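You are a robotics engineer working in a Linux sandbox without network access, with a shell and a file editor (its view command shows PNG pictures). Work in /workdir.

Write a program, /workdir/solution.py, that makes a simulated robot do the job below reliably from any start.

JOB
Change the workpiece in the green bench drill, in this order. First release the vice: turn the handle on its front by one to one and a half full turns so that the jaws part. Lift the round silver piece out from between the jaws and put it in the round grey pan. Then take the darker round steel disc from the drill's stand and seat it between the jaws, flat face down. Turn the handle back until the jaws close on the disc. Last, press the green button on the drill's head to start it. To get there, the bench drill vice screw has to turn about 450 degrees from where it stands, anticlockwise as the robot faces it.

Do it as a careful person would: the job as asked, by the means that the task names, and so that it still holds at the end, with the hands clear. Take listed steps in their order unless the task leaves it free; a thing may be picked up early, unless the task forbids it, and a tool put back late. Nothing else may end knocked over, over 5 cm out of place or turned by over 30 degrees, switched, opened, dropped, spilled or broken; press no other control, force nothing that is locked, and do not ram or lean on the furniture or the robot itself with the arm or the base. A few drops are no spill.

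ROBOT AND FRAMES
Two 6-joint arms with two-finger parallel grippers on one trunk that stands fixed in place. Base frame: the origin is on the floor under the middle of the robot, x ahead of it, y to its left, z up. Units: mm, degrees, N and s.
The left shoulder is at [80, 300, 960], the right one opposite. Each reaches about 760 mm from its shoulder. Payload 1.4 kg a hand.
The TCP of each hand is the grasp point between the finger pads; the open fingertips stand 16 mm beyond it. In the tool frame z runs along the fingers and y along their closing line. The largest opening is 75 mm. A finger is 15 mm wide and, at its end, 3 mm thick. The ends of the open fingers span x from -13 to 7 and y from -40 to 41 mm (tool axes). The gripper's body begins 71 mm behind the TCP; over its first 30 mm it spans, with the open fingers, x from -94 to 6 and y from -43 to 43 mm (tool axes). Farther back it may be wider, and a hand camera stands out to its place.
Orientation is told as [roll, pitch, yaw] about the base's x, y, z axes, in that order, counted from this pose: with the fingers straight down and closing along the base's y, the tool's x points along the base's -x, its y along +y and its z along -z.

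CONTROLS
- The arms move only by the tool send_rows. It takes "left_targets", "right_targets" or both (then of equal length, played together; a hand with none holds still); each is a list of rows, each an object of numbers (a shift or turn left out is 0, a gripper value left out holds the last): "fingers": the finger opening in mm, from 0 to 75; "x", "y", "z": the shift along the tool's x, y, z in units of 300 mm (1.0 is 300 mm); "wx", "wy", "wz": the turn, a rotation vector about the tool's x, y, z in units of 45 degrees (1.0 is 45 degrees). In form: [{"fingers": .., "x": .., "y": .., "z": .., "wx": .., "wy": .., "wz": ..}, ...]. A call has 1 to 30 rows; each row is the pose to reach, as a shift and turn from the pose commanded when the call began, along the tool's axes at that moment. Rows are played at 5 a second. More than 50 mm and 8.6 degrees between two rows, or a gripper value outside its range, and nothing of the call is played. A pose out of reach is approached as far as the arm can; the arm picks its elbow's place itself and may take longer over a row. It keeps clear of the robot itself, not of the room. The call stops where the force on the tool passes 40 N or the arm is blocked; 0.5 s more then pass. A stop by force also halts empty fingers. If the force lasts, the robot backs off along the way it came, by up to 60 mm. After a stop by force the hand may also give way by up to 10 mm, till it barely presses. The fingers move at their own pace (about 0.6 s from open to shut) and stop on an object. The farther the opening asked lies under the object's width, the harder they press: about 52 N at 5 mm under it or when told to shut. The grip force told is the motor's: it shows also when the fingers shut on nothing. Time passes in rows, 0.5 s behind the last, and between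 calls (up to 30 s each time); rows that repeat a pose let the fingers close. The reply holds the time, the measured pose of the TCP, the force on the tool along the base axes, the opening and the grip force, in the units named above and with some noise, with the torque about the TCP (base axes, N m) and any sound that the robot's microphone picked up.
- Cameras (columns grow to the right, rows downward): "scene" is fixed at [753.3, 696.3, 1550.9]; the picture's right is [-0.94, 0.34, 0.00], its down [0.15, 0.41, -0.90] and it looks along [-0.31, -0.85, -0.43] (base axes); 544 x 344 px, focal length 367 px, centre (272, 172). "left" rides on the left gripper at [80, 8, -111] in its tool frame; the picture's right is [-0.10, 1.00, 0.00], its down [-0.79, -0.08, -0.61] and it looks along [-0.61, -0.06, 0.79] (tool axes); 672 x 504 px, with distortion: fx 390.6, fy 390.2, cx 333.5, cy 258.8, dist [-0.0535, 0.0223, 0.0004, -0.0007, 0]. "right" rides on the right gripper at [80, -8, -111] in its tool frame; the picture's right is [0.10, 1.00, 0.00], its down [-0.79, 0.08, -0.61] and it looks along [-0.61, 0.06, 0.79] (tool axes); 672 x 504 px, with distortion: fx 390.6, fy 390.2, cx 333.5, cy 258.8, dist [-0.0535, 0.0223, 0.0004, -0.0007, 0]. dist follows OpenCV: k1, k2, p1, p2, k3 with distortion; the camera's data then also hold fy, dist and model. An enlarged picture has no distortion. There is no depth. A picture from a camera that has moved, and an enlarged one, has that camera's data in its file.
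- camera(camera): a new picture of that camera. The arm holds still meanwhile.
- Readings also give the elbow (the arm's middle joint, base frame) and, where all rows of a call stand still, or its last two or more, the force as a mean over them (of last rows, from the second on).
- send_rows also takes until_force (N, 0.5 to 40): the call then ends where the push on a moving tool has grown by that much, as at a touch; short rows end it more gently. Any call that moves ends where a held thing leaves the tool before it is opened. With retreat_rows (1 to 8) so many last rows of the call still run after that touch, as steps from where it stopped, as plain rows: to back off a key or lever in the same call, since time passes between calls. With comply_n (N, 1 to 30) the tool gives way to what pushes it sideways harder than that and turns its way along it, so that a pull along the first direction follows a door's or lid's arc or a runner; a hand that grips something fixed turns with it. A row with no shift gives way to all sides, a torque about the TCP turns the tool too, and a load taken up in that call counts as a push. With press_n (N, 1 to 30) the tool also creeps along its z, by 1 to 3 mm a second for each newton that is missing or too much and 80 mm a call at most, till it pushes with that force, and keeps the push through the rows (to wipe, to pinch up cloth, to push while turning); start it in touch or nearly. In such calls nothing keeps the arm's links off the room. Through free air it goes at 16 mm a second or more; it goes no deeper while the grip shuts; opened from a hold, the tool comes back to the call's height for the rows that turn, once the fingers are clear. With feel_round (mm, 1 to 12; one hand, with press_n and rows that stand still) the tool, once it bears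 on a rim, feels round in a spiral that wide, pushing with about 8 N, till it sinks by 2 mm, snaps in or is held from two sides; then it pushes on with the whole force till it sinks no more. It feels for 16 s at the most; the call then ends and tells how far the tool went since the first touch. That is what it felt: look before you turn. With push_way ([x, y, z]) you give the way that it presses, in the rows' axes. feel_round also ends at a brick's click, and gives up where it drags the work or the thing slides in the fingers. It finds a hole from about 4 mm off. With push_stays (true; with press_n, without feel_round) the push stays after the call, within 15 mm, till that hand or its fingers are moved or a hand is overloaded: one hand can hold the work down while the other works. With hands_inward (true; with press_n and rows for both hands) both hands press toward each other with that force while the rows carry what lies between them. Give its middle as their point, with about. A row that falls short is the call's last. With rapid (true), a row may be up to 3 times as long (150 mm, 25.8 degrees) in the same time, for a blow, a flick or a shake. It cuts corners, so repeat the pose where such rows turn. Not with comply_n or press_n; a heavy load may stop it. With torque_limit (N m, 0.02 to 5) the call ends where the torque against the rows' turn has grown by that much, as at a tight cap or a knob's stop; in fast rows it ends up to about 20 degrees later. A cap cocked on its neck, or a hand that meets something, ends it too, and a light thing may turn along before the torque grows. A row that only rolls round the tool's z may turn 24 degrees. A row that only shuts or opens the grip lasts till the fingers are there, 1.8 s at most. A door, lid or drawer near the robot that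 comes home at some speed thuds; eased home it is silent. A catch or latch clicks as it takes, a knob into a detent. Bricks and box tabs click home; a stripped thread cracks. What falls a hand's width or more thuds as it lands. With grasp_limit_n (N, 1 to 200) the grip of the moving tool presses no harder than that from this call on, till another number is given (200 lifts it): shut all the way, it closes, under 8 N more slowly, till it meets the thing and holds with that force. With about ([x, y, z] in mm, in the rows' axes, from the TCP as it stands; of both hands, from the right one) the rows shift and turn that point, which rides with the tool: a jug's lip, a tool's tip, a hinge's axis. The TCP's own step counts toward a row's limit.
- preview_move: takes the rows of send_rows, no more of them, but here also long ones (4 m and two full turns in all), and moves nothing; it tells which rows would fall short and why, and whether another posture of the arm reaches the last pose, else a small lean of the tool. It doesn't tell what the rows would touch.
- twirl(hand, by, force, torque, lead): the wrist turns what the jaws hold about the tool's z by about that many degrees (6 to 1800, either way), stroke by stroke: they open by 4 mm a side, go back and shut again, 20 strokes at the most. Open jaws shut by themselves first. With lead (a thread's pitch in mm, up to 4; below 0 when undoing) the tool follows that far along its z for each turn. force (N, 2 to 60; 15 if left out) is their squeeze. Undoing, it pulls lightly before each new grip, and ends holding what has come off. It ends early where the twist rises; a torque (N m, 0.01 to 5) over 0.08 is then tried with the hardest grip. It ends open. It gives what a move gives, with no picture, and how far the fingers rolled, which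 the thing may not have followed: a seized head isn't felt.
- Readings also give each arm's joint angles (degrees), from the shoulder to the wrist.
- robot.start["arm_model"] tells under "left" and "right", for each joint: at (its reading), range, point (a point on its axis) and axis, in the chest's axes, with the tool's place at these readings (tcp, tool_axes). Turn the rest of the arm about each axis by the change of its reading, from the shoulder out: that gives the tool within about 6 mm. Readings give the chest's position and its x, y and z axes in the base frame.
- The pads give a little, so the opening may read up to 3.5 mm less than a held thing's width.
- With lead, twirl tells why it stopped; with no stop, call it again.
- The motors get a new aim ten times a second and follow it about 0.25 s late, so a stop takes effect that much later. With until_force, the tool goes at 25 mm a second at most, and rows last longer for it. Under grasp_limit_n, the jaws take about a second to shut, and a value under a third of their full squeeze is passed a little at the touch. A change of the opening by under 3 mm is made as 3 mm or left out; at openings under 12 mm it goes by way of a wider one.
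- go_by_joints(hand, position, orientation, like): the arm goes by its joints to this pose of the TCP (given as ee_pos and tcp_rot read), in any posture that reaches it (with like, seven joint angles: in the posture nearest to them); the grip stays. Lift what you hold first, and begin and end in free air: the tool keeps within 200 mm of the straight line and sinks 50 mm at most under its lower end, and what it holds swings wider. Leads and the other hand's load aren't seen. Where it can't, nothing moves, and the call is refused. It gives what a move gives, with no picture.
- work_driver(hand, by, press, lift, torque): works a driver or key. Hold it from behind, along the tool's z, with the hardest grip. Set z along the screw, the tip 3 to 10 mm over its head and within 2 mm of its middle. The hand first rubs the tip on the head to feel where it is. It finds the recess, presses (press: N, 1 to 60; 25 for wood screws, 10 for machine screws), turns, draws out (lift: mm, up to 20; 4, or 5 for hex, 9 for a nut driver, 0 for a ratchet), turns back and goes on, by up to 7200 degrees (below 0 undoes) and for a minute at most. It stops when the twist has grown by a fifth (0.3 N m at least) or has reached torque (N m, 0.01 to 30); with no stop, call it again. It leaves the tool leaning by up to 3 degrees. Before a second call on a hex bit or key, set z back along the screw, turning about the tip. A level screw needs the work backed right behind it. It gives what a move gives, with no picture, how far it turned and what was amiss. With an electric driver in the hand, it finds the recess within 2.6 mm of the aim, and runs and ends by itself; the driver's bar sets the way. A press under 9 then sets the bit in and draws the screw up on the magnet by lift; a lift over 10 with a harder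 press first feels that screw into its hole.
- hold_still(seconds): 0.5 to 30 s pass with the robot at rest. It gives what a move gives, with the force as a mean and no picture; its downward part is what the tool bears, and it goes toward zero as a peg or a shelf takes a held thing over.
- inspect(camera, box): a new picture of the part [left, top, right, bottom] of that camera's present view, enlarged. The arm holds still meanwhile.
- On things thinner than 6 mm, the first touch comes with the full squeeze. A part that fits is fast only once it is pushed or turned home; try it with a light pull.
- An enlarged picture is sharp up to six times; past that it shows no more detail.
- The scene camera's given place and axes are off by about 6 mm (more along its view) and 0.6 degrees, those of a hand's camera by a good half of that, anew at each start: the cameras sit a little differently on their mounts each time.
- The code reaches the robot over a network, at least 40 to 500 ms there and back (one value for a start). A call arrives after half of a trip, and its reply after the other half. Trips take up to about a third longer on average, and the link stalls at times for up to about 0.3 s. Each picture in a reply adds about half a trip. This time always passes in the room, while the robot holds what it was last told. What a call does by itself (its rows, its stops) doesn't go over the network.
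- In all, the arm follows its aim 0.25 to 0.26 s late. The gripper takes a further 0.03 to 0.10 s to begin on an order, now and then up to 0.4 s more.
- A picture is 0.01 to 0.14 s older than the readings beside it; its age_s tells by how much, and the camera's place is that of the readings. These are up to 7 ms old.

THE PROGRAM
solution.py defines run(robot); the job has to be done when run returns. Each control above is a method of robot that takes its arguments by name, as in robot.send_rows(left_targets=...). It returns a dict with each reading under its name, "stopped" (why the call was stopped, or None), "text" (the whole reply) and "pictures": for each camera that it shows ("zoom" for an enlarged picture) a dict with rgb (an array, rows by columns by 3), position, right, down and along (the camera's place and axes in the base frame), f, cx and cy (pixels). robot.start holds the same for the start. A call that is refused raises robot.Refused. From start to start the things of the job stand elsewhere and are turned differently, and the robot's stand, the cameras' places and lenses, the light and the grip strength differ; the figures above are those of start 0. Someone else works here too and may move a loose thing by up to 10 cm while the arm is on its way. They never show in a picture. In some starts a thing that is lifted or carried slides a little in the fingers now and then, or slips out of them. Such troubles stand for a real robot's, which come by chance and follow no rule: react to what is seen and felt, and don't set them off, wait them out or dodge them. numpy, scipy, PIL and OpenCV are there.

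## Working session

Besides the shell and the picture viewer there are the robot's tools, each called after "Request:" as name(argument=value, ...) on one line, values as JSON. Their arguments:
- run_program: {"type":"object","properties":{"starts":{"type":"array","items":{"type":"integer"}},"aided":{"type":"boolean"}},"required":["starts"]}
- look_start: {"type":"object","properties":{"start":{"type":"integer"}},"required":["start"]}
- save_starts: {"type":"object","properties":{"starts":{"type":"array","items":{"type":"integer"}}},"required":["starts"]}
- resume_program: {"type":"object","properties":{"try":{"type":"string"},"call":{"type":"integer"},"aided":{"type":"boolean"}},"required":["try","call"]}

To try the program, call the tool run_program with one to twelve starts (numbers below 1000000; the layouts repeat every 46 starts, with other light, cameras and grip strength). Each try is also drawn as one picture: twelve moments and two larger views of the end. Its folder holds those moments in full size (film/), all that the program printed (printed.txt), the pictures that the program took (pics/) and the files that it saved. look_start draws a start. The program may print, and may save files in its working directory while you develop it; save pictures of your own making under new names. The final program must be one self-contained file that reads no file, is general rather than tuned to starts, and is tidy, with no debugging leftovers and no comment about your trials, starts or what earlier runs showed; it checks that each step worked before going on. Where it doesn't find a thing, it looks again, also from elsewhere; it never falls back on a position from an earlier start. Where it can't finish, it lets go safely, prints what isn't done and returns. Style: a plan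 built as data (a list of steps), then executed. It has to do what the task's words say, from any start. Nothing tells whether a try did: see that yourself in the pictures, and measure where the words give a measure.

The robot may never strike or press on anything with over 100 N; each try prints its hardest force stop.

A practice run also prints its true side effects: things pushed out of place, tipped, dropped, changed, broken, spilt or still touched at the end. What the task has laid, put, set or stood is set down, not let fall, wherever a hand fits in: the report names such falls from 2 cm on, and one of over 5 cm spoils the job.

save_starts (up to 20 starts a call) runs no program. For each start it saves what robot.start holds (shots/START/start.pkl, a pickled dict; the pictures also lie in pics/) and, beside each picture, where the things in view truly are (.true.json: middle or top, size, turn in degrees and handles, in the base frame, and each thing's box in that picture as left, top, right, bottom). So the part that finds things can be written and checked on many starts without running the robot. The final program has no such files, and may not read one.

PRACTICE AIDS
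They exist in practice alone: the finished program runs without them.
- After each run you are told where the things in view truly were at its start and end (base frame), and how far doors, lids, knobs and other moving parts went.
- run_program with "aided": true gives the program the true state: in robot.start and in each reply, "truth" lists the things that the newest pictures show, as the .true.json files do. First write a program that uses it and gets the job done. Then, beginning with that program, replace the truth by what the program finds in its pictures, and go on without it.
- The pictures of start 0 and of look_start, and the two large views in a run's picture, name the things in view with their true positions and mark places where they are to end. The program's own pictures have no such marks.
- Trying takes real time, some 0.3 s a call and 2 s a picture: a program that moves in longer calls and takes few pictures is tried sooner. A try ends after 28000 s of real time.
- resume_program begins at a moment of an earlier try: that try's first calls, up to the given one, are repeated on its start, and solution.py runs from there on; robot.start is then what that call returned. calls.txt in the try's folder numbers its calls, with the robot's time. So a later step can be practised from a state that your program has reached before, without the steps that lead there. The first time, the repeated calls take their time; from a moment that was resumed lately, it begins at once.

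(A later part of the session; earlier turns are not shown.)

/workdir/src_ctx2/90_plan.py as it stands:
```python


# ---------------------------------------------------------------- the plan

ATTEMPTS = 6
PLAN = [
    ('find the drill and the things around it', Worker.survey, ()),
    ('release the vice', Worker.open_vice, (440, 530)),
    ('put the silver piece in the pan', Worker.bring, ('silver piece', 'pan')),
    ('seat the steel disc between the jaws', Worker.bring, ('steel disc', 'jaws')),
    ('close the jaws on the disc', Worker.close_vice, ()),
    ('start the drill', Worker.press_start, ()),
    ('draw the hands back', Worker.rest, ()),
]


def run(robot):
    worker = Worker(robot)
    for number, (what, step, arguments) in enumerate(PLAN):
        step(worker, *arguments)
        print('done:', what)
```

```bash
cd /workdir && cat src/60_bench.py src/70_worker.py
```

```text
# ---------------------------------------------------------------- what is known of the work

CRANK_PARTS = {solid.name for solid in CRANK}
# Loose things may be anywhere on the stand, so the arms travel above this layer.
CLUTTER = Solid('clutter', 'plain', block((-400, 400), (-235, 235), (730, 812))).moved(STAND_POSE)


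def site_of(place):
    return {SEAT: 'jaws', DECK: 'deck', PAN_FLOOR: 'pan'}.get(place[2], 'stand')


class Bench:
    """The vice's state and the places of the loose things (the middle of each foot), in the drill's frame."""

    def __init__(self):
        self.crank = self.crank_at_start = None
        self.places = {}

    def turned(self):
        return 0.0 if self.crank_at_start is None else self.crank - self.crank_at_start

    def travel(self):
        return self.turned() * SCREW_LEAD / 360

    def gap(self):
        return FIXED_FACE - SLIDING_FACE + self.travel()

    def solids(self, without=()):
        solids = DRILL + SURROUNDINGS + moved(SLIDING_JAW, shift(-self.travel() * X))
        if self.crank is not None:
            solids += moved(CRANK, crank_pose(self.crank))
        for name, place in self.places.items():
            solids += moved(PAN if name == 'pan' else [PIECES[name]], shift(place))
        return [solid for solid in solids if solid.name not in without]

    def spots(self, site):
        """Where a piece may be stood at a site: [(drawback, place)]."""
        if site == 'jaws':
            return [(0, np.array([FIXED_FACE - self.gap() / 2, 0, SEAT]))]
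        if site == 'deck':
            return [(drawback, np.array([x - self.travel(), 0, DECK])) for drawback, x in ((0, -116), (3, -141), (3, -95))]
        middle = np.r_[self.places['pan'][:2], PAN_FLOOR]
        outward = unit((middle - HUB * (0.75, 0, 0)) * (1, 1, 0))
        return [(0, middle), (3, middle + 12 * outward)] + [(6, middle + 24 * turn(angle * Z) @ outward) for angle in (0, -45, 45)]

    def resting_places(self, name):
        """Every place where a thing could be standing."""
        stand = carry(STAND_POSE, grid(np.arange(-396, 200, 4), np.arange(-232, 236, 4), [STAND_TOP]))
        radius = TOPS[name].points[:, 0].max()
        places = [stand[(stand[:, 0] < -100 - radius) | (abs(stand[:, 1]) > 112 + radius)]]
        if name != 'pan':
            plate = grid(np.arange(-96, 130, 4), np.arange(-108, 110, 4), [BASE_TOP])
            places += [plate[np.hypot(plate[:, 0] + 40, plate[:, 1]) > 95],
                       grid(np.arange(-168, -70, 3) - self.travel(), np.arange(-42, 43, 3), [DECK]),
                       grid(np.arange(FIXED_FACE - self.gap() + 20, FIXED_FACE - 18.5, 2), np.arange(-42, 43, 2), [SEAT])]
            if 'pan' in self.places:
                middle, floor = self.places['pan'], grid(np.arange(-45, 46, 3), np.arange(-45, 46, 3), [PAN_FLOOR - STAND_TOP])
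                places[0] = places[0][np.linalg.norm(places[0] - middle, axis=1) > 80]
                places.append(middle + floor[np.hypot(floor[:, 0], floor[:, 1]) < 46])
        places = np.concatenate(places)
        for other in set(PIECES) & set(self.places) - {name}:
            places = places[np.linalg.norm(places - self.places[other], axis=1) > 36]
        return places

    def search(self, sight, name, near=None, within=0.0):
        """Candidates [(merit, place)] for a thing in a sight, best first."""
        places = self.resting_places(name)
        if near is not None:
            places = places[np.linalg.norm(places - near, axis=1) < within]
        return sight.search(TOPS[name], self.solids(without={name}), places) if len(places) else []

    def measure_crank(self, sight, within):
        """Find the crank's angle within so many degrees of the one expected. Tells how well it was seen."""
        others, expected = self.solids(without=CRANK_PARTS), self.crank or 0.0
        angles, rest, field = expected + np.arange(-within, within + 1, 5.0), sight.scene(others), sight.view.edge_field(2)
        scores = []
        for angle in angles:
            solids = moved(CRANK, sight.to_camera @ crank_pose(angle)) + rest
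            outline = Outline(sight.view, solids, lambda solid: solid.name in CRANK_PARTS, 3)
            scores.append(outline.scores(sight.view, field, solids, [np.eye(4)])[0] if len(outline.owner) else 0.0)
        fits = [(angle, sight.fit(lambda values: moved(CRANK, shift(values[1:]) @ crank_pose(angle + values[0])), others, [5, 1, 1, 1]))
                for angle in angles[best_apart(angles[:, None], scores, 14, 3)]]
        angle, fit = max(fits, key=lambda entry: entry[1].support * entry[1].count ** 0.5)
        if fit.support > 0.25 and fit.count > 15:
            self.crank = angle + fit.values[0]
            return fit
        return None


# ---------------------------------------------------------------- getting about and finding things

GAZE = turn(-22 * Y) @ Z                # a line of sight past the fingertips, in the tool's frame
VICE = np.array([-110.0, 0.0, 915.0])
SEEN, LIKELY, STILL_THERE = 0.36, 0.28, 0.2   # merits that prove a thing, suggest it, and show that it has not moved


class Cell:
    """Both arms at the bench: planning their ways, and looking for things."""

    def __init__(self, robot):
        self.robot, self.random = robot, np.random.default_rng(0)
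        self.bench, self.arms, self.active, self.setbacks = Bench(), [], None, 0

    def choose(self, options, complaint):
        """The best of (merit, arm, ...) options. After setbacks, chance has a say, so that tries differ."""
        options = list(options)
        if not options:
            raise Setback(complaint)
        return max(options, key=lambda option: option[0] + 4 * (option[1] is self.active)
                   + 3 * min(self.setbacks, 3) * self.random.random())[1:]

    def obstacles(self, arm, without=(), clutter=False):
        """What the arm has to keep clear of while the other one is at rest."""
        resting = [solid for other in self.arms if other is not arm
                   for solid in arm_solids(other.chain(other.kinematics.home), WIDE_OPEN, other.camera)]
        return Obstacles(self.bench.solids(without) + moved(TRUNK, arm.frame) + resting + [CLUTTER] * clutter)

    def travel(self, arm, goal, opening=None):
        """Bring the arm to a posture by a free way, after the other has gone to rest."""
        if self.active not in (None, arm):
            self.rest()
        self.active = arm
        if opening is not None and abs(arm.opening - opening) > 2:
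            arm.fingers(opening)
        obstacles, hand = self.obstacles(arm, clutter=True), arm.hand()
        ends = [(end, obstacles.clearance(arm.spheres(end, hand))) for end in (arm.joints, goal)]

        def free(joints):
            needed = min([margin] + [room - 1.5 + 1.5 * np.abs(joints - end).max() for end, room in ends])
            return obstacles.clearance(arm.spheres(joints, hand)) >= needed

        for margin in (25, 14) if arm.calibrated else (55, 40):
            way = find_way(arm.joints, goal, free, arm.kinematics.low + 6, arm.kinematics.high - 6, self.random)
            if way:
                arm.rebase(0.3)
                return arm.sweep(way, FAST if arm.held is None else LADEN)
        raise Setback(f'the {arm.name} arm has no free way')

    def rest(self):
        if self.active:
            self.travel(self.active, self.active.kinematics.home)
        self.active = None

    def look(self, arm):
        others = [solid for other in self.arms if other is not arm for solid in other.solids()]
        return arm.look(self.bench.solids(), others)

    def viewpoints(self, arm, target, distance, without):
        """Options (merit, arm, posture) from which the arm's camera sees the target."""
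        obstacles, hand, solids = self.obstacles(arm, clutter=True), arm.hand(), self.bench.solids(without)
        marks = lathe(target, Z, [(0, 18), (-8, 18)], 6)
        for azimuth, tilt in grid(np.arange(-120, 121, 20), np.arange(0, 61, 15)):
            axes = tool_axes(azimuth, tilt)
            eye = target - distance * axes @ GAZE
            postures = arm.postures([pose(axes, eye - axes @ arm.camera)], spare=8)
            if postures and obstacles.clearance(arm.spheres(postures[0], hand)) > (25 if arm.calibrated else 55):
                share = np.mean(cast(solids, eye, unit(marks - eye))[1] > np.linalg.norm(marks - eye, axis=1) - 5)
                merit = 30 * share + 15 * unit(VICE - eye) @ axes @ GAZE + 20 * min(0.7, -(axes @ GAZE)[2])
                yield merit - np.abs(postures[0] - arm.joints).mean() / 5, arm, postures[0]

    def view(self, target, without=(), arms=None, distance=290):
        """Take a camera to where it sees the target, and look. An arm that holds something does all the looking."""
        arms = arms or [arm for arm in self.arms if arm.held] or self.arms
        arm, posture = self.choose((option for arm in arms for option in self.viewpoints(arm, target, distance, without)),
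                                   'there is nowhere to look from')
        self.travel(arm, posture)
        return self.look(arm)

    def calibrate(self, arm):
        """Have the arm learn where the drill is, unless it knows."""
        if not arm.calibrated:
            self.view(VICE, CRANK_PARTS, [arm], 340)
        if not arm.calibrated:
            raise Setback(f'the {arm.name} hand does not see the drill')

    def overview(self):
        """An enlarged view of the stand from the fixed camera."""
        region = self.scene.view.project(carry(self.scene.to_camera, block((-400, -50), (-220, 180), (STAND_TOP, JAW_TOP))))
        low, high = np.clip([region.min(0), region.max(0)], 0, self.scene.view.size)
        zoom = View(self.robot.inspect(camera='scene', box=[int(edge) for edge in (*low, *high)])['pictures']['zoom'])
        robot = [solid for arm in self.arms for solid in arm.solids()] + moved(TRUNK, self.arms[0].frame)
        return Sight(zoom, self.scene.to_camera, moved(robot, self.scene.to_camera))

    def sights(self, name, known):
        """Views in which to seek a thing: around where it was, from the fixed camera, then all over the stand."""
        if known is not None:
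            yield self.view(known + TOPS[name].centre, {name}, distance=360)
        self.rest()
        yield self.overview()
        for target in ((-290, 0, STAND_TOP), (-220, 130, STAND_TOP), (-260, -150, STAND_TOP), (-60, 0, SEAT),
                       (-40, 190, STAND_TOP), (-40, -190, STAND_TOP), (-170, 0, STAND_TOP + 20)):
            yield self.view(np.array(target, float), {name}, distance=340)

    def recognise(self, sight, name, place, least=STILL_THERE):
        """Note where exactly a thing is that should be at a place. Tells if it is there."""
        found = self.bench.search(sight, name, place, 14)
        if found and found[0][0] > least:
            self.bench.places[name] = found[0][1]
            return True
        return False

    def locate(self, name):
        """Find a loose thing with a hand's camera, and note its place. It takes two sightings that agree."""
        top = TOPS[name].centre
        known = self.bench.places.pop(name, None)
        if known is not None and self.recognise(self.view(known + top, {name}), name, known, LIKELY):
            return self.bench.places[name]
        for sight in self.sights(name, known):
            for merit, place in self.bench.search(sight, name)[:1]:
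                if merit > LIKELY and self.recognise(self.view(place + top, {name}, distance=240), name, place, SEEN):
                    return self.bench.places[name]
        raise Setback(f'the {name} is nowhere to be seen')

    def find_crank(self, within):
        if not self.bench.measure_crank(self.view(HUB, CRANK_PARTS, distance=260), within):
            raise Setback('the handle of the vice is not in view')

    def survey(self):
        """Find the drill, its handle and the loose things."""
        self.rest()
        picture = self.robot.camera(camera='scene') if self.setbacks else self.robot.start
        view, robot = View(picture['pictures']['scene']), list(TRUNK)
        for name in ('left', 'right'):
            kinematics = Kinematics(self.robot.start, name)
            robot += arm_solids(kinematics.chain(kinematics.home), WIDE_OPEN, (80, 0, -111))
        fit, drill = find_drill(view, robot)[0]
        if fit.support < 0.25:
            raise Setback('the drill is not in view')
        self.scene = Sight(view, nudge(fit.values) @ inverse(view.pose) @ drill, [])
        self.arms = self.arms or [Arm(self.robot, name, self.random) for name in ('left', 'right')]
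        for arm in self.arms:
            arm.start_from(drill)
        self.bench, sight = Bench(), self.overview()
        self.bench.places['silver piece'] = self.bench.spots('jaws')[0][1]
        for name in ('pan', 'steel disc'):
            for place in [place for merit, place in self.bench.search(sight, name) if merit > LIKELY and site_of(place) == 'stand'][:1]:
                self.bench.places[name] = place
        for arm in self.arms:
            self.calibrate(arm)
        self.find_crank(180)
        self.bench.crank_at_start = self.bench.crank
        for name in ('pan', 'steel disc'):
            if name not in self.bench.places:
                self.locate(name)
```

```bash
cd /workdir && cat src/80_skills.py src/90_plan.py
```

```text
# ---------------------------------------------------------------- the work

PEG = HUB + (-28, 0, CRANK_RADIUS)      # where the peg is thickest, with the crank upright
PEG_IN_HAND = np.array([-3.0, 0.0, 2.0])
AXIS_IN_HAND = np.array([0.5, 0.0, 5.0])
FINGERTIP = np.array([(FINGER_EDGE, 0, FINGER_END), (-5.5, 0, FINGER_END)])
OPEN_FOR_PEG, OPEN_FOR_PIECE = 42.0, 58.0
RIMS = {SEAT: JAW_TOP, PAN_FLOOR: STAND_TOP + 40}
# Grips on a standing piece: the fingers' tilt, how deep their tips go below its top, and the grip's drawback.
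LEVEL_GRIPS = [(80, 11, 0), (75, 11, 2), (85, 11, 4), (70, 11, 5)]
STEEP_GRIPS = [(30, 14, 0), (15, 14, 0), (0, 14, 0), (42, 14, 0), (-20, 14, 0), (50, 11, 2), (56, 9, 4)]
ROUGHLY, CLOSELY = (3.5, 3.5, 6.0), (1.5, 1.5, 3.5)


def peg_grip(angle, tilt, roll):
    """The tool's pose on the peg with the crank at an angle; roll is about the screw, counted like that angle."""
    axes = turn(-roll * X) @ tool_axes(0, tilt)
    return pose(axes, carry(crank_pose(angle), PEG) - axes @ PEG_IN_HAND)


def drawn_back(tool, distance):
    return tool @ shift(-distance * Z)


def tip_height(tool):
    return carry(tool, FINGERTIP)[:, 2].min()


def with_tips_at(tool, height):
    return shift((height - tip_height(tool)) * Z) @ tool


def piece_grip(name, tilt, depth):
    """The tool's pose in the frame of a standing piece, with the fingertips so deep below its top."""
    axes = tool_axes(0, tilt)
    return with_tips_at(pose(axes, -axes @ AXIS_IN_HAND), PIECE_HEIGHT[name] - depth)


def way_in(grip, place, azimuth, back, up):
    """Tool poses that lead to a grip on a piece at a place: waiting, over the rim around it, and there."""
    there = pose(turn(azimuth * Z), place) @ grip
    over = shift((RIMS.get(place[2], place[2]) - place[2] + 11) * Z) @ there
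    waiting = drawn_back(there, back)
    waiting[2, 3] = max(waiting[2, 3], over[2, 3]) + up
    return waiting, over, with_tips_at(there, JAW_TOP + 5) if place[2] == SEAT else there


def best(options):
    return max(options, default=None, key=lambda option: option[0])


class Worker(Cell):
    """The steps of the job."""

    def __init__(self, robot):
        super().__init__(robot)
        self.way_out, self.grip = [], None

    def back_out(self):
        way, self.way_out = self.way_out, []
        if way:
            self.active.glide(way, STEADY)

    def strokes(self, arm, by):
        """Options (merit, arm, tilt, roll, degrees) for turning the crank with one grip, by at most so much."""
        obstacles, hand = self.obstacles(arm, CRANK_PARTS | {'hub', 'neck'}, True), hand_spheres(OPEN_FOR_PEG, arm.camera)
        start, turns = self.bench.crank, np.linspace(0, by, int(abs(by) // 10) + 2)
        for tilt, roll in grid((85, 70, 55), np.arange(-100, 41, 20) * np.sign(by)):
            posture, room = None, 30.0
            for number, degrees in enumerate(turns):
                grip = peg_grip(start + degrees, tilt, roll + degrees)
                postures = arm.postures([drawn_back(grip, 60), grip], posture, spare=7)
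                room = postures and min([room] + [obstacles.clearance(arm.spheres(joints, hand)) for joints in postures])
                if not postures or room < 8:
                    break
                posture = postures[1]
                if number:
                    yield abs(degrees) / 4 + room / 3 + tilt / 15, arm, tilt, roll, degrees

    def crank_in_hand(self, arm):
        """The crank's angle as the hand on its peg tells it."""
        _, y, z = carry(arm.tool(), PEG_IN_HAND) - HUB
        return self.bench.crank + wrap(np.degrees(np.arctan2(y, z)) - self.bench.crank)

    def stroke(self, by):
        """Take the peg, turn the crank by as much of the angle as one grip allows, and let go. Tells if it stalled."""
        bench = self.bench
        arm, tilt, roll, degrees = self.choose((option for arm in self.arms for option in self.strokes(arm, np.clip(by, -200, 200))),
                                               'the handle is out of reach')
        self.travel(arm, arm.postures([drawn_back(peg_grip(bench.crank, tilt, roll), 60)])[0], OPEN_FOR_PEG)
        planned = bench.crank
        if not bench.measure_crank(self.look(arm), 20) or abs(bench.crank - planned) > 12:
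            self.find_crank(90)
            raise Setback('the handle is not where it should be')
        start = bench.crank
        grip = peg_grip(start, tilt, roll)
        arm.settle(drawn_back(grip, 55), ROUGHLY)
        self.way_out = [drawn_back(grip, 60)]
        arm.glide([grip], STEADY)
        arm.settle(grip, (2.0, 2.5, 2.5))
        if not 10 < arm.fingers(0.0) < 22:
            raise Setback('the fingers missed the handle')
        offset, stalled, self.way_out = self.crank_in_hand(arm) - start, False, []
        for part in np.array_split(np.linspace(0, degrees, int(abs(degrees) // 5) + 2)[1:], int(abs(degrees) // 30) + 1):
            arm.trace([peg_grip(start + step, tilt, roll + step) for step in part])
            bench.crank = self.crank_in_hand(arm) - offset
            stalled = abs(start + part[-1] - bench.crank) > 20
            if stalled:
                break
        self.leave_crank(arm)
        return stalled

    def leave_crank(self, arm):
        arm.relax()
        arm.fingers(OPEN_FOR_PEG)
        arm.glide([drawn_back(arm.tool(), 60)], STEADY)
        self.bench.measure_crank(self.look(arm), 40)

    def open_vice(self, least, most):
        """Turn the handle anticlockwise until it is between so many degrees from where it stood."""
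        while self.bench.turned() < least:
            if self.stroke((least + most) / 2 - self.bench.turned()):
                raise Setback('the handle does not turn')

    def close_vice(self):
        """Turn the handle clockwise until the jaws stop it, which has to be at the width of the disc."""
        while self.bench.gap() > 2 * PIECE_RADIUS - 2.5:
            if self.stroke(-200):
                break
        if abs(self.bench.gap() - 2 * PIECE_RADIUS) > 2:
            raise Setback('the jaws did not stop at the disc')

    def gauge(self, arm, name, opening):
        """A measure of the room that the arm has in a posture, aside from a piece. Fingertips need less of it."""
        obstacles, hand = self.obstacles(arm, {name}), hand_spheres(opening, arm.camera)

        def room(joints):
            spheres = arm.spheres(joints, hand)
            fine = spheres[:, 3] < 5
            return min(obstacles.clearance(spheres[~fine]) - 3, 3 * obstacles.clearance(spheres[fine]) + 3)
        return room

    def approaches(self, arm, name, grip, place):
        """Options (merit, arm, place, (azimuth, back, up)) for reaching a piece at a place with a grip."""
        room, near, far = self.gauge(arm, name, OPEN_FOR_PIECE), self.obstacles(arm, {name}), self.obstacles(arm, clutter=True)
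        piece = np.c_[carry(inverse(grip), lathe((0, 0, 0), Z, [(6, 18), (PIECE_HEIGHT[name], 18)], 12)), np.full(24, 2)]
        hand = np.r_[hand_spheres(OPEN_FOR_PIECE, arm.camera), piece]
        for azimuth in np.arange(-165, 181, 15):
            _, over, there = way_in(grip, place, azimuth, 0, 0)
            postures = arm.postures([there, over], spare=4)
            inner = min(map(room, postures)) if postures else 0
            for back, up in ((70, 4), (110, 4), (110, 35), (150, 20), (45, 45)) if inner > 0 else ():
                waiting = way_in(grip, place, azimuth, back, up)[0]
                outer = arm.postures(between(over, waiting, 25, 10), postures[1], 4)
                if outer:
                    passage = min(min(room(joints), 3 * near.clearance(arm.spheres(joints, piece)[:24])) for joints in outer)
                    aloft = far.clearance(arm.spheres(outer[-1], hand))
                    seen = carry(arm.mount @ inverse(waiting), place + PIECE_HEIGHT[name] * Z)
                    framed = np.clip(30 + np.degrees(np.arctan2(seen[1], seen[2])), 0, 10)
                    if min(passage, aloft) > 0:
                        merit = min(inner, passage, 20) + min(aloft, 20) / 4 + min(arm.leeway(postures[0]), 25) / 3 + framed - back / 60
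                        yield merit, arm, place, (azimuth, back, up)

    def placings(self, arm, name, grip, spots):
        for drawback, spot in spots:
            for merit, *rest in self.approaches(arm, name, grip, spot):
                yield merit - drawback, *rest

    def transfers(self, name, place, spots):
        """Options (merit, arm, grip, route) for taking a piece at a place so that it can be put down at one of the spots."""
        sites = {site_of(place)} | {site_of(spot) for _, spot in spots}
        grips = STEEP_GRIPS if 'jaws' not in sites else LEVEL_GRIPS if sites <= {'jaws', 'deck'} else []
        for arm, (tilt, depth, drawback) in itertools.product(self.arms, grips):
            grip = piece_grip(name, tilt, depth)
            take = best(self.approaches(arm, name, grip, place))
            put = take and best(self.placings(arm, name, grip, spots))
            if put:
                yield min(take[0], put[0]) + (take[0] + put[0]) / 10 - drawback, arm, grip, take[3]

    def stages(self, name, spots):
        """Spots on the vice's back from which a piece can be taken on to one of the given spots."""
        for drawback, stage in self.bench.spots('deck'):
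            onward = best(self.transfers(name, stage, spots))
            if onward:
                yield drawback + max(0, 35 - onward[0]), stage

    def shoves(self, arm, name):
        """Options (merit, arm, poses) for pushing a piece into the open with the edge of the shut fingers."""
        place, room = self.bench.places[name], self.gauge(arm, name, 0.0)
        things = self.obstacles(arm, {name, 'stand', 'base'} if place[2] == BASE_TOP else {name, 'stand'})
        for azimuth, tilt, roll, length in grid(np.arange(-165, 181, 15), (40, 50, 56, 62), (90, -90), (40, 70)):
            axes = tool_axes(azimuth, tilt, roll)
            way, end = axes[:, 0], place + length * axes[:, 0]
            beside = pose(axes, place + turn(azimuth * Z) @ (12, 0, 7) - (PIECE_RADIUS + 9) * way - axes @ FINGERTIP[0])
            pushed = shift((length + 9) * way) @ beside
            poses = [drawn_back(beside, 120), beside, pushed, drawn_back(shift(-8 * way) @ pushed, 120)]
            inside = (abs(carry(inverse(STAND_POSE), end)[:2]) < STAND_HALF - 45).all()
            if inside and things.clearance(beads(place + 10 * way + 10 * Z, end + 10 * Z, PIECE_RADIUS, 4)) > 4:
                postures = arm.postures(poses[1:2], spare=4)
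                if postures and room(postures[0]) > 0:
                    postures = arm.postures(poses[:1] + [step for pair in zip(poses, poses[1:]) for step in between(*pair, 25, 10)], spare=4)
                    if postures and min(map(room, postures)) > 0:
                        yield min(map(room, postures)) + things.clearance(beads(end + 30 * Z, end + 150 * Z, 0, 5), 70) / 2, arm, poses

    def shove(self, name):
        """Push a piece that cannot be gripped where it lies into the open."""
        place = self.bench.places[name]
        arm, poses = self.choose((option for arm in self.arms for option in self.shoves(arm, name)), f'the {name} is out of reach')
        self.travel(arm, arm.postures(poses)[0], 0.0)
        if not self.recognise(self.look(arm), name, place):
            raise Setback(f'the {name} is no longer where it was')
        waiting, beside, pushed, clear = (shift(self.bench.places[name] - place) @ tool for tool in poses)
        arm.settle(waiting, ROUGHLY)
        self.way_out = [waiting]
        arm.glide([drawn_back(beside, 30)], STEADY)
        arm.settle(drawn_back(beside, 30), (2.0, 2.0, 3.5))
        arm.glide([beside], STEADY)
        arm.settle(beside, (2.5, 2.5, 3.5))
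        arm.glide([pushed], GENTLE)
        self.bench.places[name] += beside[:3, 0] * (np.linalg.norm(pushed[:3, 3] - beside[:3, 3]) - 12)
        self.way_out = [clear @ shift(120 * Z), clear]
        self.back_out()

    def pick(self, arm, name, grip, route):
        """Take a piece and lift it clear."""
        bench = self.bench
        self.travel(arm, arm.postures(way_in(grip, bench.places[name], *route)[::-1])[-1], OPEN_FOR_PIECE)
        in_jaws, sight = site_of(bench.places[name]) == 'jaws', self.look(arm)
        if not in_jaws and not self.recognise(sight, name, bench.places[name]):
            raise Setback(f'the {name} is no longer where it was')
        waiting, over, there = way_in(grip, bench.places[name], *route)
        arm.settle(waiting, ROUGHLY)
        self.way_out = [over, waiting]
        arm.glide([over], STEADY)
        self.look(arm)
        arm.settle(over, (2.0, 2.0, 6.0))
        arm.glide([there], STEADY)
        arm.settle(there, CLOSELY)
        if in_jaws:
            arm.slide((JAW_TOP - 9 - tip_height(arm.tool())) * Z)
        if abs(arm.fingers(0.0) - 39) > 4:
            raise Setback(f'the fingers missed the {name}')
        self.grip = inverse(pose(turn(route[0] * Z), bench.places.pop(name))) @ arm.tool()
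        self.grip[1, 3] = 0.0
        arm.held, arm.weight = PIECES[name].moved(inverse(self.grip)), PIECE_WEIGHT[name]
        arm.glide([over], GENTLE)
        arm.settle(over, (4.0, 4.0, 5.0))
        self.way_out = [waiting]
        self.back_out()

    def examine(self, arm):
        """Look, and see how the piece sits in the fingers."""
        sight, name = self.look(arm), arm.held.name
        centre = shift(arm.held.centre)
        fit = lock_on(sight.view, [arm.held.moved(arm.mount)], sight.blockers, lambda solid: solid.name == name,
                      np.diag(np.square([3, 0.7, 3, 0.7, 3, 0.7])), self.random, arm.mount @ centre)
        if fit.support > 0.25:
            self.grip = self.grip @ centre @ inverse(nudge(fit.values)) @ inverse(centre)
            arm.held = PIECES[name].moved(inverse(self.grip))
        return sight

    def put(self, arm, spots):
        """Stand the piece in the hand at one of the spots, and let go."""
        bench, name = self.bench, arm.held.name
        self.examine(arm)
        _, spot, route = self.choose(self.placings(arm, name, self.grip, spots), f'the {name} cannot be put down')
        self.travel(arm, arm.postures(way_in(self.grip, spot, *route)[::-1])[-1])
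        sight, site = self.examine(arm), site_of(spot)
        if site == 'pan':
            pan = bench.places['pan']
            if not self.recognise(sight, 'pan', pan):
                raise Setback('the pan is no longer where it was')
            spot = spot + bench.places['pan'] - pan
        waiting, over, _ = way_in(self.grip, spot, *route)
        arm.settle(waiting, ROUGHLY)
        self.way_out = [over, waiting]
        arm.glide([over], STEADY)
        self.examine(arm)
        there = pose(turn(route[0] * Z), spot) @ self.grip
        ready = shift(((JAW_TOP - SEAT) * (site == 'jaws') + 7) * Z) @ there
        arm.glide([ready], GENTLE)
        arm.settle(ready, (0.9, 2.5, 3.5) if site == 'jaws' else (2.5, 2.5, 3.5))
        lowest = JAW_TOP if site == 'jaws' else tip_height(there)
        arm.slide((lowest - 3 - tip_height(arm.tool())) * Z)
        arm.weight = 0.0
        arm.slide(-5 * Z)
        if tip_height(arm.tool()) > lowest + 5:
            arm.weight = PIECE_WEIGHT[name]
            raise Setback(f'the {name} does not go down')
        arm.fingers(OPEN_FOR_PIECE)
        arm.held, bench.places[name] = None, spot
        self.back_out()

    def bring(self, name, site):
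        """Bring a piece to a site. The jaws are reached with a level hand and the stand with a steep one,
        so on the way the piece is stood on the vice's back and taken anew."""
        bench = self.bench
        for arm in self.arms:
            if arm.held:
                self.put_somewhere(arm, site)
        for _ in range(6):
            place = self.locate(name)
            if site_of(place) == site:
                return
            if site == 'pan' and site_of(place) != 'jaws':
                self.locate('pan')
            spots = bench.spots(site)
            options = list(self.transfers(name, place, spots))
            if not options:
                spots = list(self.stages(name, spots))
                options = list(self.transfers(name, place, spots))
            if not options and site_of(place) == 'stand':
                self.shove(name)
                continue
            arm, grip, route = self.choose(options, f'the {name} is out of reach')
            self.pick(arm, name, grip, route)
            self.put(arm, spots)
        raise Setback(f'the {name} does not stay where it is put')

    def put_somewhere(self, arm, site):
        """Put the piece in the hand down at a site or, where its grip does not allow that, on the vice's back."""
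        if site == 'pan':
            self.locate('pan')
        spots = self.bench.spots(site)
        self.put(arm, spots if any(self.placings(arm, arm.held.name, self.grip, spots)) else self.bench.spots('deck'))

    def presses(self, arm):
        """Options (merit, arm, tool) with the shut fingertips on the start button."""
        obstacles, hand = self.obstacles(arm), hand_spheres(0.0, arm.camera)
        for azimuth, tilt, roll in grid((0, -15, 15, -30, 30), (90, 100, 110, 120), (0, -45, 45)):
            axes = tool_axes(azimuth, tilt, roll)
            tool = pose(axes, BUTTON - axes @ FINGERTIP.mean(0))
            postures = arm.postures([shift(along * X) @ tool for along in (-60, -15, 15)], spare=2)
            room = postures and obstacles.clearance(arm.spheres(postures[1], hand))
            if postures and room > 8:
                yield min(room, 12) + min(arm.leeway(postures[2]), 30) / 2 + 60 * axes[0, 2] - abs(roll) / 20, arm, tool

    def press_start(self):
        """Press the green button."""
        arm, tool = self.choose((option for arm in self.arms for option in self.presses(arm)), 'the start button is out of reach')
        waiting = shift(-60 * X) @ tool
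        self.travel(arm, arm.postures([waiting])[0], 0.0)
        self.look(arm)
        arm.settle(waiting, ROUGHLY)
        self.way_out = [waiting]
        arm.glide([shift(-12 * X) @ tool], STEADY)
        self.look(arm)
        arm.settle(shift(-8 * X) @ tool, (3.0, 2.0, 2.5))
        arm.slide(6 * X)
        for _ in range(5):
            arm.slide(3 * X)
        self.back_out()
        self.look(arm)

    def recover(self):
        """After a setback: let go of anything but a piece that is safely held, and get back into the open."""
        arm = self.active
        if arm is None:
            return
        arm.send([{}])
        if arm.held and arm.opening < 30:
            arm.held, arm.weight = None, 0.0
        if not arm.held and np.linalg.norm(carry(arm.tool(), PEG_IN_HAND) - HUB) < 65:
            self.way_out = []
            self.leave_crank(arm)
        elif not arm.held and self.way_out and arm.opening < OPEN_FOR_PIECE - 3 and arm.tool()[2, 3] < BUTTON[2] - 100:
            arm.fingers(OPEN_FOR_PIECE)
        self.back_out()


# ---------------------------------------------------------------- the plan

ATTEMPTS = 7
PLAN = [
    ('find the drill and the things around it', Worker.survey, ()),
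    ('release the vice', Worker.open_vice, (405, 465)),
    ('put the silver piece in the pan', Worker.bring, ('silver piece', 'pan')),
    ('seat the steel disc between the jaws', Worker.bring, ('steel disc', 'jaws')),
    ('close the jaws on the disc', Worker.close_vice, ()),
    ('start the drill', Worker.press_start, ()),
    ('draw the hands back', Worker.rest, ()),
]


def attempt(worker, step, arguments):
    """Try a step until it has worked. Tells if it did."""
    worker.setbacks = 0
    for _ in range(ATTEMPTS):
        try:
            if worker.setbacks:
                worker.recover()
            step(worker, *arguments)
            return True
        except Setback as setback:
            print('setback:', setback)
            worker.setbacks += 1
    return False


def run(robot):
    worker = Worker(robot)
    for number, (what, step, arguments) in enumerate(PLAN):
        if not attempt(worker, step, arguments):
            print('not done:', '; '.join(entry[0] for entry in PLAN[number:]))
            return
        print('done:', what)
```

```bash
cd /workdir && cat dev/trace.py dev/rec.py dev/full.py dev/mock.py tools/looks.py tools/load.py dev/t_piece.py dev/t_crop.py; ls runs | tail -20
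```

```text
# ---- development only: traces of calls with the truth beside them
import pickle, time, functools
np.set_printoptions(suppress=True, linewidth=170, precision=1)
class Tr:
    lines=[]; moves=[]; truth=None; looks=[]; t0=time.time(); n=0; depth=0
def note(*a):
    Tr.lines.append(f'[{Tr.n}] '+' '.join(str(round(float(x),2)) if isinstance(x,(float,np.floating)) else str(x) for x in a))
class Spy:
    def __init__(s,robot):
        s._r=robot; s.start=robot.start; s.Refused=robot.Refused; s.log=[]; Tr.truth={}; s.take(robot.start)
        Tr.D=truth_frame(robot.start['truth']) if robot.start.get('truth') else None
    def take(s,r):
        for t in r.get('truth') or []:
            if 'centre' in t: Tr.truth[t['name']]=t
    def __getattr__(s,k):
        f=getattr(s._r,k)
        def g(**kw):
            r=f(**kw); Tr.n+=1; s.take(r); s.log.append((k,kw,{a:b for a,b in r.items() if a not in('pictures',)}))
            extra=[l for l in r['text'].split('\n') if l and not l.startswith(('t:','left_','right_','chest','left joints','right joints'))] if k=='send_rows' else []
            if extra or r['stopped']: note('   TEXT',extra,r['stopped'])
            return r
        return g
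def tplace(name):
    t=Tr.truth.get({'silver piece':'aluminium billet','steel disc':'steel billet','pan':'drip pan'}[name])
    if t is None or Tr.D is None: return None
    p=carry(inverse(Tr.D),t['centre']); p[2]=t['foot_top_z'][0]; return p,t['tilt']
def tcrank():
    t=Tr.truth.get('bench drill vice screw'); return None if t is None else round(469.4-t['now'],1)
def hook(cls,name,after):
    f=getattr(cls,name)
    @functools.wraps(f)
    def g(*a,**k):
        r=f(*a,**k); after(r,*a,**k); return r
    setattr(cls,name,g)
_pc=lock_on
def lock_on(view,solids,blockers,wanted,*a):
    fit=_pc(view,solids,blockers,wanted,*a); Tr.fit=fit
    if wanted is not is_matched: note('in hand',fit.support,fit.count,fit.values)
    return fit
def _look(r,arm,solids,blockers):
    f=Tr.fit; note(f'look#{len(Tr.looks)}',arm.name,'sup',f.support,f.count,'nudge',f.values,'tool',arm.tool()[:3,3])
    Tr.looks.append(dict(rgb=r.view.rgb.astype('u1'),focal=r.view.focal,middle=r.view.middle,to_camera=r.to_camera,mount=arm.mount,opening=arm.opening,crank=Tr.w.bench.crank,crank0=Tr.w.bench.crank_at_start,
        places=dict(Tr.w.bench.places),held=None if arm.held is None else (arm.held.name,arm.held.points),arm=arm.name,n=Tr.n,truth={k:tplace(k) for k in TOPS},tcrank=tcrank(),tool=arm.tool()))
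hook(Arm,'look',_look)
hook(Arm,'fingers',lambda r,arm,o:note('fingers',o,'->',r,'tool',arm.tool()[:3,3],'F',arm.force()))
hook(Arm,'settle',lambda r,arm,t,tol:note('settle',bool(r),arm.tool()[:3,3]-t[:3,3]))
def _follow(r,arm,p,*a,**k):
    Tr.moves.append(dict(n=Tr.n,arm=arm.name,rows=len(p),dq=arm.joints-arm.goal,lead=arm.lead.copy(),bias=arm.bias.copy(),weight=arm.weight,q=arm.joints.copy(),aim=arm.aim.copy(),sag=arm.sag(arm.joints),opening=arm.opening,fine=bool(a)))
hook(Arm,'follow',_follow)
hook(Arm,'follow',lambda r,arm,p,*a,**k:note('  follow',len(p),'miss',arm.tool()[:3,3]-arm.chain(arm.goal)[0][:3,3],'dq',arm.joints-arm.goal,'F',arm.force(),*(('crank',Tr.w.crank_in_hand(arm),tcrank()) if 10<arm.opening<22 else (arm.opening,tplace(arm.held.name),'believed',carry(arm.tool()@inverse(Tr.w.grip),(0,0,0))) if arm.held else ())))
hook(Bench,'measure_crank',lambda r,b,s,w:note('crank',b.crank,'true',tcrank(),r and (round(r.support,2),r.count,r.values)))
hook(Bench,'search',lambda r,b,s,name,*a,**k:note('search',name,[(round(float(m),2),p.round(1).tolist()) for m,p in r[:2]],'true',tplace(name)))
hook(Cell,'choose',lambda r,c,o,t:note('choose',r[0].name,*[np.round(x,1) if isinstance(x,(float,np.ndarray)) and np.size(x)<7 else type(x).__name__ for x in r[1:]]))
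hook(Cell,'__init__',lambda r,c,robot:setattr(Tr,'w',c))
def traced(body):
    def run(robot):
        spy=Spy(robot)
        try: body(spy)
        except Exception:
            import traceback; note(traceback.format_exc()); print(traceback.format_exc()[-400:])
        finally:
            note('real time',time.time()-Tr.t0,'cpu',time.process_time())
            open('trace.txt','w').write('\n'.join(Tr.lines)+'\n'); pickle.dump(spy.log,open('log.pkl','wb'))
            for l in Tr.looks: l['rgb']=cv2.imencode('.jpg',l['rgb'],[1,97])[1]
            pickle.dump(Tr.looks,open('looks.pkl','wb')); pickle.dump(Tr.moves,open('moves.pkl','wb'))
    return run


class Recorder:
    """Development only: keeps every call and reply."""
    def __init__(s,robot): s._r=robot; s.log=[('start',{},robot.start)]; s.start=robot.start; s.Refused=robot.Refused
    def __getattr__(s,k):
        f=getattr(s._r,k)
        def g(**kw):
            r=f(**kw); s.log.append((k,kw,r)); return r
        return g
    def save(s):
        import pickle; pickle.dump(s.log,open('log.pkl','wb'))
def truth_frame(T):
    y=[t for t in T if t['name']=='bench drill vice'][0]; sc=[t for t in T if t['name']=='bench drill vice screw'][0]
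    R=turn((y['yaw']+90)*Z); p=(np.array(y['top'])+R@[3.3,0,0]+np.array(sc['pivot'])+R@[232.3,0,0])/2; p[2]=0
    return pose(R,p)
def rpose(r,h): return pose(Rotation.from_euler('xyz',r[h+'_tcp_rot'],degrees=True).as_matrix()@TOOL_DOWN,r[h+'_ee_pos'])
def rjoints(r,h): return np.array(r[h+'_joint angles'])[TURNING_JOINTS]
_print=print
def print(*a): note('PRINT',*a)
run=traced(run)
# whole plan against a robot that moves perfectly, with the truth in place of vision
exec(open('/workdir/dev/fake.py').read())
class Mock:
    class Refused(Exception): pass
    def __init__(s,n,trouble=None):
        s.start=pickle.load(open(f'/workdir/shots/{n}/start.pkl','rb')); s.D=drill(n); s.rng=np.random.default_rng(n); s.trouble=trouble
        s.K={h:Kinematics(s.start,h) for h in('left','right')}; s.q={h:rjoints(s.start,h) for h in s.K}; s.C={h:s.K[h].chain(s.q[h])[0] for h in s.K}; s.open={h:75. for h in s.K}
        s.b=Bench(); s.b.crank=s.b.crank_at_start=19.4; s.calls=0; s.held=None; s.peg=None; s.worst=(99,''); s.started=False; s.most=0; s.looks=0; s.band=DEAD_BAND*s.rng.uniform(.5,1.4)*s.rng.uniform(.8,1.2,6)
        s.b.places={k:true_place(n,v,s.D) for k,v in{'silver piece':'aluminium billet','steel disc':'steel billet','pan':'drip pan'}.items()}
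    def reply(s,stopped=None):
        r={'stopped':stopped,'text':'sound: a motor hums' if s.started else ''}
        for h in s.K:
            T=s.K[h].chain(s.q[h])[0]; r[h+'_ee_pos']=T[:3,3].tolist(); r[h+'_tcp_rot']=Rotation.from_matrix(T[:3,:3]@TOOL_DOWN).as_euler('xyz',degrees=True).tolist()
            r[h+'_joint angles']=np.insert(s.q[h],2,0).tolist(); r[h+'_gripper_width']=s.open[h]; r[h+'_contact_force']=[0,0,0]
        return r
    def hold_still(s,seconds): return s.reply()
    def send_rows(s,left_targets=None,right_targets=None,**k):
        s.calls+=1; h='left' if left_targets else 'right'; rows=left_targets or right_targets; C0=s.C[h]; assert len(rows)<=30
        for row in rows:
            g=lambda *n:np.array([row.get(x,0) for x in n]); last=s.C[h]; s.C[h]=C0@pose(turn(45*g('wx','wy','wz')),300*g('x','y','z'))
            d=inverse(last)@s.C[h]; assert np.linalg.norm(d[:3,3])<50 and np.linalg.norm(turn_vector(d[:3,:3]))<8.6
            T=inverse(s.D)@s.C[h]
            if s.peg is not None:
                _,y,z=carry(T,PEG_IN_HAND)-HUB; a=s.b.crank+wrap(np.degrees(np.arctan2(y,z))-s.b.crank)
                stop=19.4-270 if site_of(s.b.places['steel disc'])=='jaws' else -9999
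                if a<stop: T=crank_pose(stop-a)@T; a=stop
                s.b.crank=a; s.most=max(s.most,s.b.turned())
            q=s.K[h].solve(s.D@T,s.q[h],spare=0)
            if q is not None:
                if s.held: _,p,ax=s.K[h].chain(q); q=q-PIECE_WEIGHT[s.held[0]]*np.cross(ax,(s.D@T)[:3,3]-p)[:,2]/STIFFNESS
                e=q-s.q[h]; s.q[h]=np.where(abs(e)>s.band*1.2,q-np.sign(e)*s.band*.85,s.q[h])
            T=inverse(s.D)@s.K[h].chain(s.q[h])[0]; T1=T
            if abs(T[0,3])<30 and abs(T[1,3])<60 and tip_height(T)<JAW_TOP: T=with_tips_at(T,JAW_TOP)
            if T is not T1: q=s.K[h].solve(s.D@T,s.q[h],spare=0); s.q[h]=s.q[h] if q is None else q
            if s.held:
                name,grip=s.held; at=(T@inverse(grip))[:3,3]
                if s.trouble=='slip' and at[2]>960 and s.rng.random()<.1: s.trouble=None; s.held=None; s.open[h]=0.; s.b.places[name]=s.rng.choice(s.b.resting_places(name)); print('   slipped to',s.b.places[name]); return s.reply('left the tool')
            if s.peg is None and s.b.crank is not None:
                ch=s.K[h].chain(s.q[h]); Tt=inverse(s.D)@ch[0]; hand=hand_spheres(s.open[h],np.array([80,0,-111.])); L=link_spheres(ch); L[:,:3]=carry(inverse(s.D),L[:,:3])
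                sp=np.r_[np.c_[carry(Tt,hand[:,:3]),hand[:,3]][hand[:,3]>5],L]; c=Obstacles(s.b.solids()).clearance(sp) if s.calls%1==0 and row is rows[-1] else 99
                if c<s.worst[0]: s.worst=(round(c,1),s.calls)
            if s.open[h]<5 and not s.held:
                tip=carry(T,FINGERTIP).mean(0); p=s.b.places.get('steel disc')
                if p is not None and tip[2]<790 and np.linalg.norm((p-tip)[:2]+12*unit(T[:2,2]))<26: s.b.places['steel disc']=p+(T[:3,3]-(inverse(s.D)@last)[:3,3])*(1,1,0)
                if np.linalg.norm(tip-BUTTON-4*X)<4: s.started=True
            if 'fingers' in row:
                o=row['fingers']
                if o<s.open[h]:
                    if np.linalg.norm(carry(T,PEG_IN_HAND)-carry(crank_pose(s.b.crank),PEG))<8: s.peg=1; o=18.2
                    for name in PIECES:
                        p=s.b.places.get(name)
                        if p is not None and np.linalg.norm((carry(T,AXIS_IN_HAND)-p)[:2])<12 and 0<tip_height(T)-p[2]<PIECE_HEIGHT[name]: s.held=(name,inverse(shift(s.b.places.pop(name)))@T); o=38.9
                else:
                    s.peg=None
                    if s.held:
                        name,grip=s.held; at=(T@inverse(grip))[:3,3]; R=s.b.resting_places(name); R=R[R[:,2]<at[2]+25]; R=R[np.linalg.norm((R-at)[:,:2],axis=1)<5]; s.b.places[name]=np.r_[at[:2],R[:,2].max()]; s.held=None
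                s.open[h]=o
        if s.trouble in('pan','steel disc') and s.b.turned()>400 and s.trouble in s.b.places and np.linalg.norm(T[:3,3]-s.b.places[s.trouble])<200 and (s.trouble=='pan')==bool(s.held):
            name=s.trouble; old=s.b.places.pop(name); R=s.b.resting_places(name); d=np.linalg.norm(R-old,axis=1); R=R[(d>40)&(d<100)&(R[:,2]==770)]
            if name=='pan': R=R[np.linalg.norm(R-s.b.places['steel disc'],axis=1)>92]
            s.b.places[name]=s.rng.choice(R); s.trouble=None; print('   moved',name,old,'to',s.b.places[name])
        return s.reply()
    def sag(s,name,h,T):
        _,p,ax=s.K[h].chain(s.q[h]); J=np.cross(ax,(s.D@T)[:3,3]-p)[:,2]; return -np.sum(J*np.radians(PIECE_WEIGHT[name]*J/STIFFNESS))
    def camera(s,camera): return s.start
def install(m):
    G=globals()
    def look(arm,solids,blockers): arm.calibrated=True; m.looks+=1; return None
    Arm.look=look; Cell.overview=lambda s:None
    def examine(w,arm):
        w.grip=pose(turn(-np.degrees(np.arctan2(-m.held[1][0,1],m.held[1][1,1]))*Z))@m.held[1]; m.looks+=1
    Worker.examine=examine
    def search(b,sight,name,near=None,within=0.):
        p=m.b.places[name]; return [(.7,p.copy())] if near is None or np.linalg.norm(p-near)<within else []
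    Bench.search=search
    def measure(b,sight,within): b.crank=m.b.crank; return True
    Bench.measure_crank=measure
    G['find_drill']=lambda v,r:[(Fit(np.zeros(9),None,.5,100),m.D)]
if __name__=='__main__':
    trouble=None; _print=print
    for a in sys.argv[1:]:
        if not a.isdigit(): trouble={'disc':'steel disc'}.get(a,a); continue
        m=Mock(int(a),trouble); install(m); t=time.time(); said=[]
        print=lambda *x:said.append(' '.join(map(str,x)))
        try: run(m)
        except Exception:
            import traceback; said.append(traceback.format_exc()[-700:])
        _print(a,{k[:6]:site_of(v) for k,v in m.b.places.items() if k!='pan'},'most',round(m.most),'gap',round(m.b.gap(),1),'started',m.started,'calls',m.calls,'looks',m.looks,'worst',m.worst,'cpu',round(time.time()-t),[x for x in said if not x.startswith('done')],flush=True)
exec(open('/workdir/tools/load.py').read())
def load_looks(run):
    L=pickle.load(open(glob.glob(f'/workdir/runs/{run}*/looks.pkl')[0],'rb'))
    for l in L:
        v=View.__new__(View); v.rgb=cv2.imdecode(l['rgb'],1).astype('f4'); v.focal=l['focal']; v.middle=l['middle']; v.size=np.array(v.rgb.shape[1::-1])
        b=Bench(); b.crank=l['crank']; b.crank_at_start=l['crank0']; b.places=dict(l['places'])
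        l['view']=v; l['bench']=b; l['sight']=Sight(v,l['to_camera'],moved(hand_solids(l['opening']),l['mount']))
    return L
def show(l,k=1.,over=True,truth=False,box=None):
    b=l['bench']; S=b.solids()
    if truth:
        S=b.solids(without=set(TOPS))+[TOPS[n].moved(shift(t[0])) for n,t in l['truth'].items() if t is not None]
    S=l['sight'].scene(S)
    if l['held']: S=S+[Solid(l['held'][0],'shiny',l['held'][1]).moved(l['mount'])]
    im=draw(l['view'],S,(lambda s:s.name not in('stand','feed lever','motor','post','palm')) if over else (lambda s:False),k,5)
    return im if box is None else im[int(box[1]*k):int(box[3]*k),int(box[0]*k):int(box[2]*k)]
if __name__=='__main__' and len(sys.argv)>2 and sys.argv[0].endswith('looks.py'):
    L=load_looks(sys.argv[1]); a=sys.argv[2:]; flags=[x for x in a if x.startswith('-')]; idx=[int(x) for x in a if not x.startswith('-')]
    k=1. if len(idx)<=4 else .7
    mont([show(L[i],k,'-n' not in flags,'-t' in flags) for i in idx],'/workdir/v/a.png',2 if len(idx)<=4 else 3,1,idx)
import glob,sys,time
for _f in sorted(glob.glob('/workdir/src/*.py'))+['/workdir/dev/rec.py','/workdir/tools/vis.py']: exec(compile(open(_f).read(),_f,'exec'))
np.set_printoptions(suppress=True,linewidth=170)
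exec(open('/workdir/tools/looks.py').read().split("if __name__")[0])
def evaluate(runs,names=('silver piece','steel disc')):
    for run in runs:
        L=load_looks(run)
        for i,l in enumerate(L):
            if l['held']: continue
            b=l['bench']
            for name in names:
                t=l['truth'].get(name)
                if t is None: continue
                t=t[0]; top=t+PIECE_HEIGHT[name]*Z
                c=carry(l['to_camera'],top); vis=l['view'].holds(l['view'].project(c),10) and c[2]>50 and cast(l['sight'].scene(b.solids({name})),np.zeros(3),unit(c)[None])[1][0]>np.linalg.norm(c)-5
                r=b.search(l['sight'],name)
                tr=[(m,p) for m,p in r if np.linalg.norm(p-t)<8]; fa=[(m,p) for m,p in r if np.linalg.norm(p-t)>=15]
                el=np.degrees(np.arcsin(unit(inverse(l['to_camera'])[:3,3]-top)[2]))
                if vis or (fa and fa[0][0]>.15): print(run,i,name[:6],'vis' if vis else '---',f'el {el:.0f} d {np.linalg.norm(c):.0f}',tr and (round(float(tr[0][0]),2),(tr[0][1]-t).round(1)[:2].tolist()),'false',fa and (round(float(fa[0][0]),2),fa[0][1].round().tolist()),flush=True)
if __name__=='__main__': evaluate(sys.argv[1:])
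exec(open('/workdir/tools/looks.py').read().split("if __name__")[0])
run=sys.argv[1]; L=load_looks(run); ims=[];lab=[]
for a in sys.argv[2:]:
    i=int(a[1:]); name={'s':'silver piece','d':'steel disc'}[a[0]]; l=L[i]; t=l['truth'][name][0]
    c=carry(l['to_camera'],t+PIECE_HEIGHT[name]/2*Z); p=l['view'].project(c); r=390*34/c[2]; k=160/r
    M=np.array([[k,0,160-k*(p[0]-.5)],[0,k,160-k*(p[1]-.5)]])
    im=cv2.warpAffine(l['view'].rgb,M,(320,320),flags=cv2.INTER_CUBIC).clip(0,255).astype('u1')[...,::-1].copy()
    for h,rad,col in((PIECE_HEIGHT[name],20,(0,0,255)),(0,20,(255,0,0))):
        for q in l['view'].project(carry(l['to_camera'],lathe(t,Z,[(h,rad)],24))): cv2.circle(im,tuple(np.round((q-p)*k+160).astype(int).tolist()),1,col,-1)
    ims.append(im[::-1,::-1].copy()); lab.append(a)
mont(ims,'/workdir/v/a.png',4,1,lab)
008_start1
008_start12
008_start27
008_start30
008_start39
009_start0
009_start8
010_start0
011_start0
012_start0
013_start0
013_start8
014_start0
014_start8
015_start0
015_start8
016_start0
016_start19
016_start33
016_start8
```

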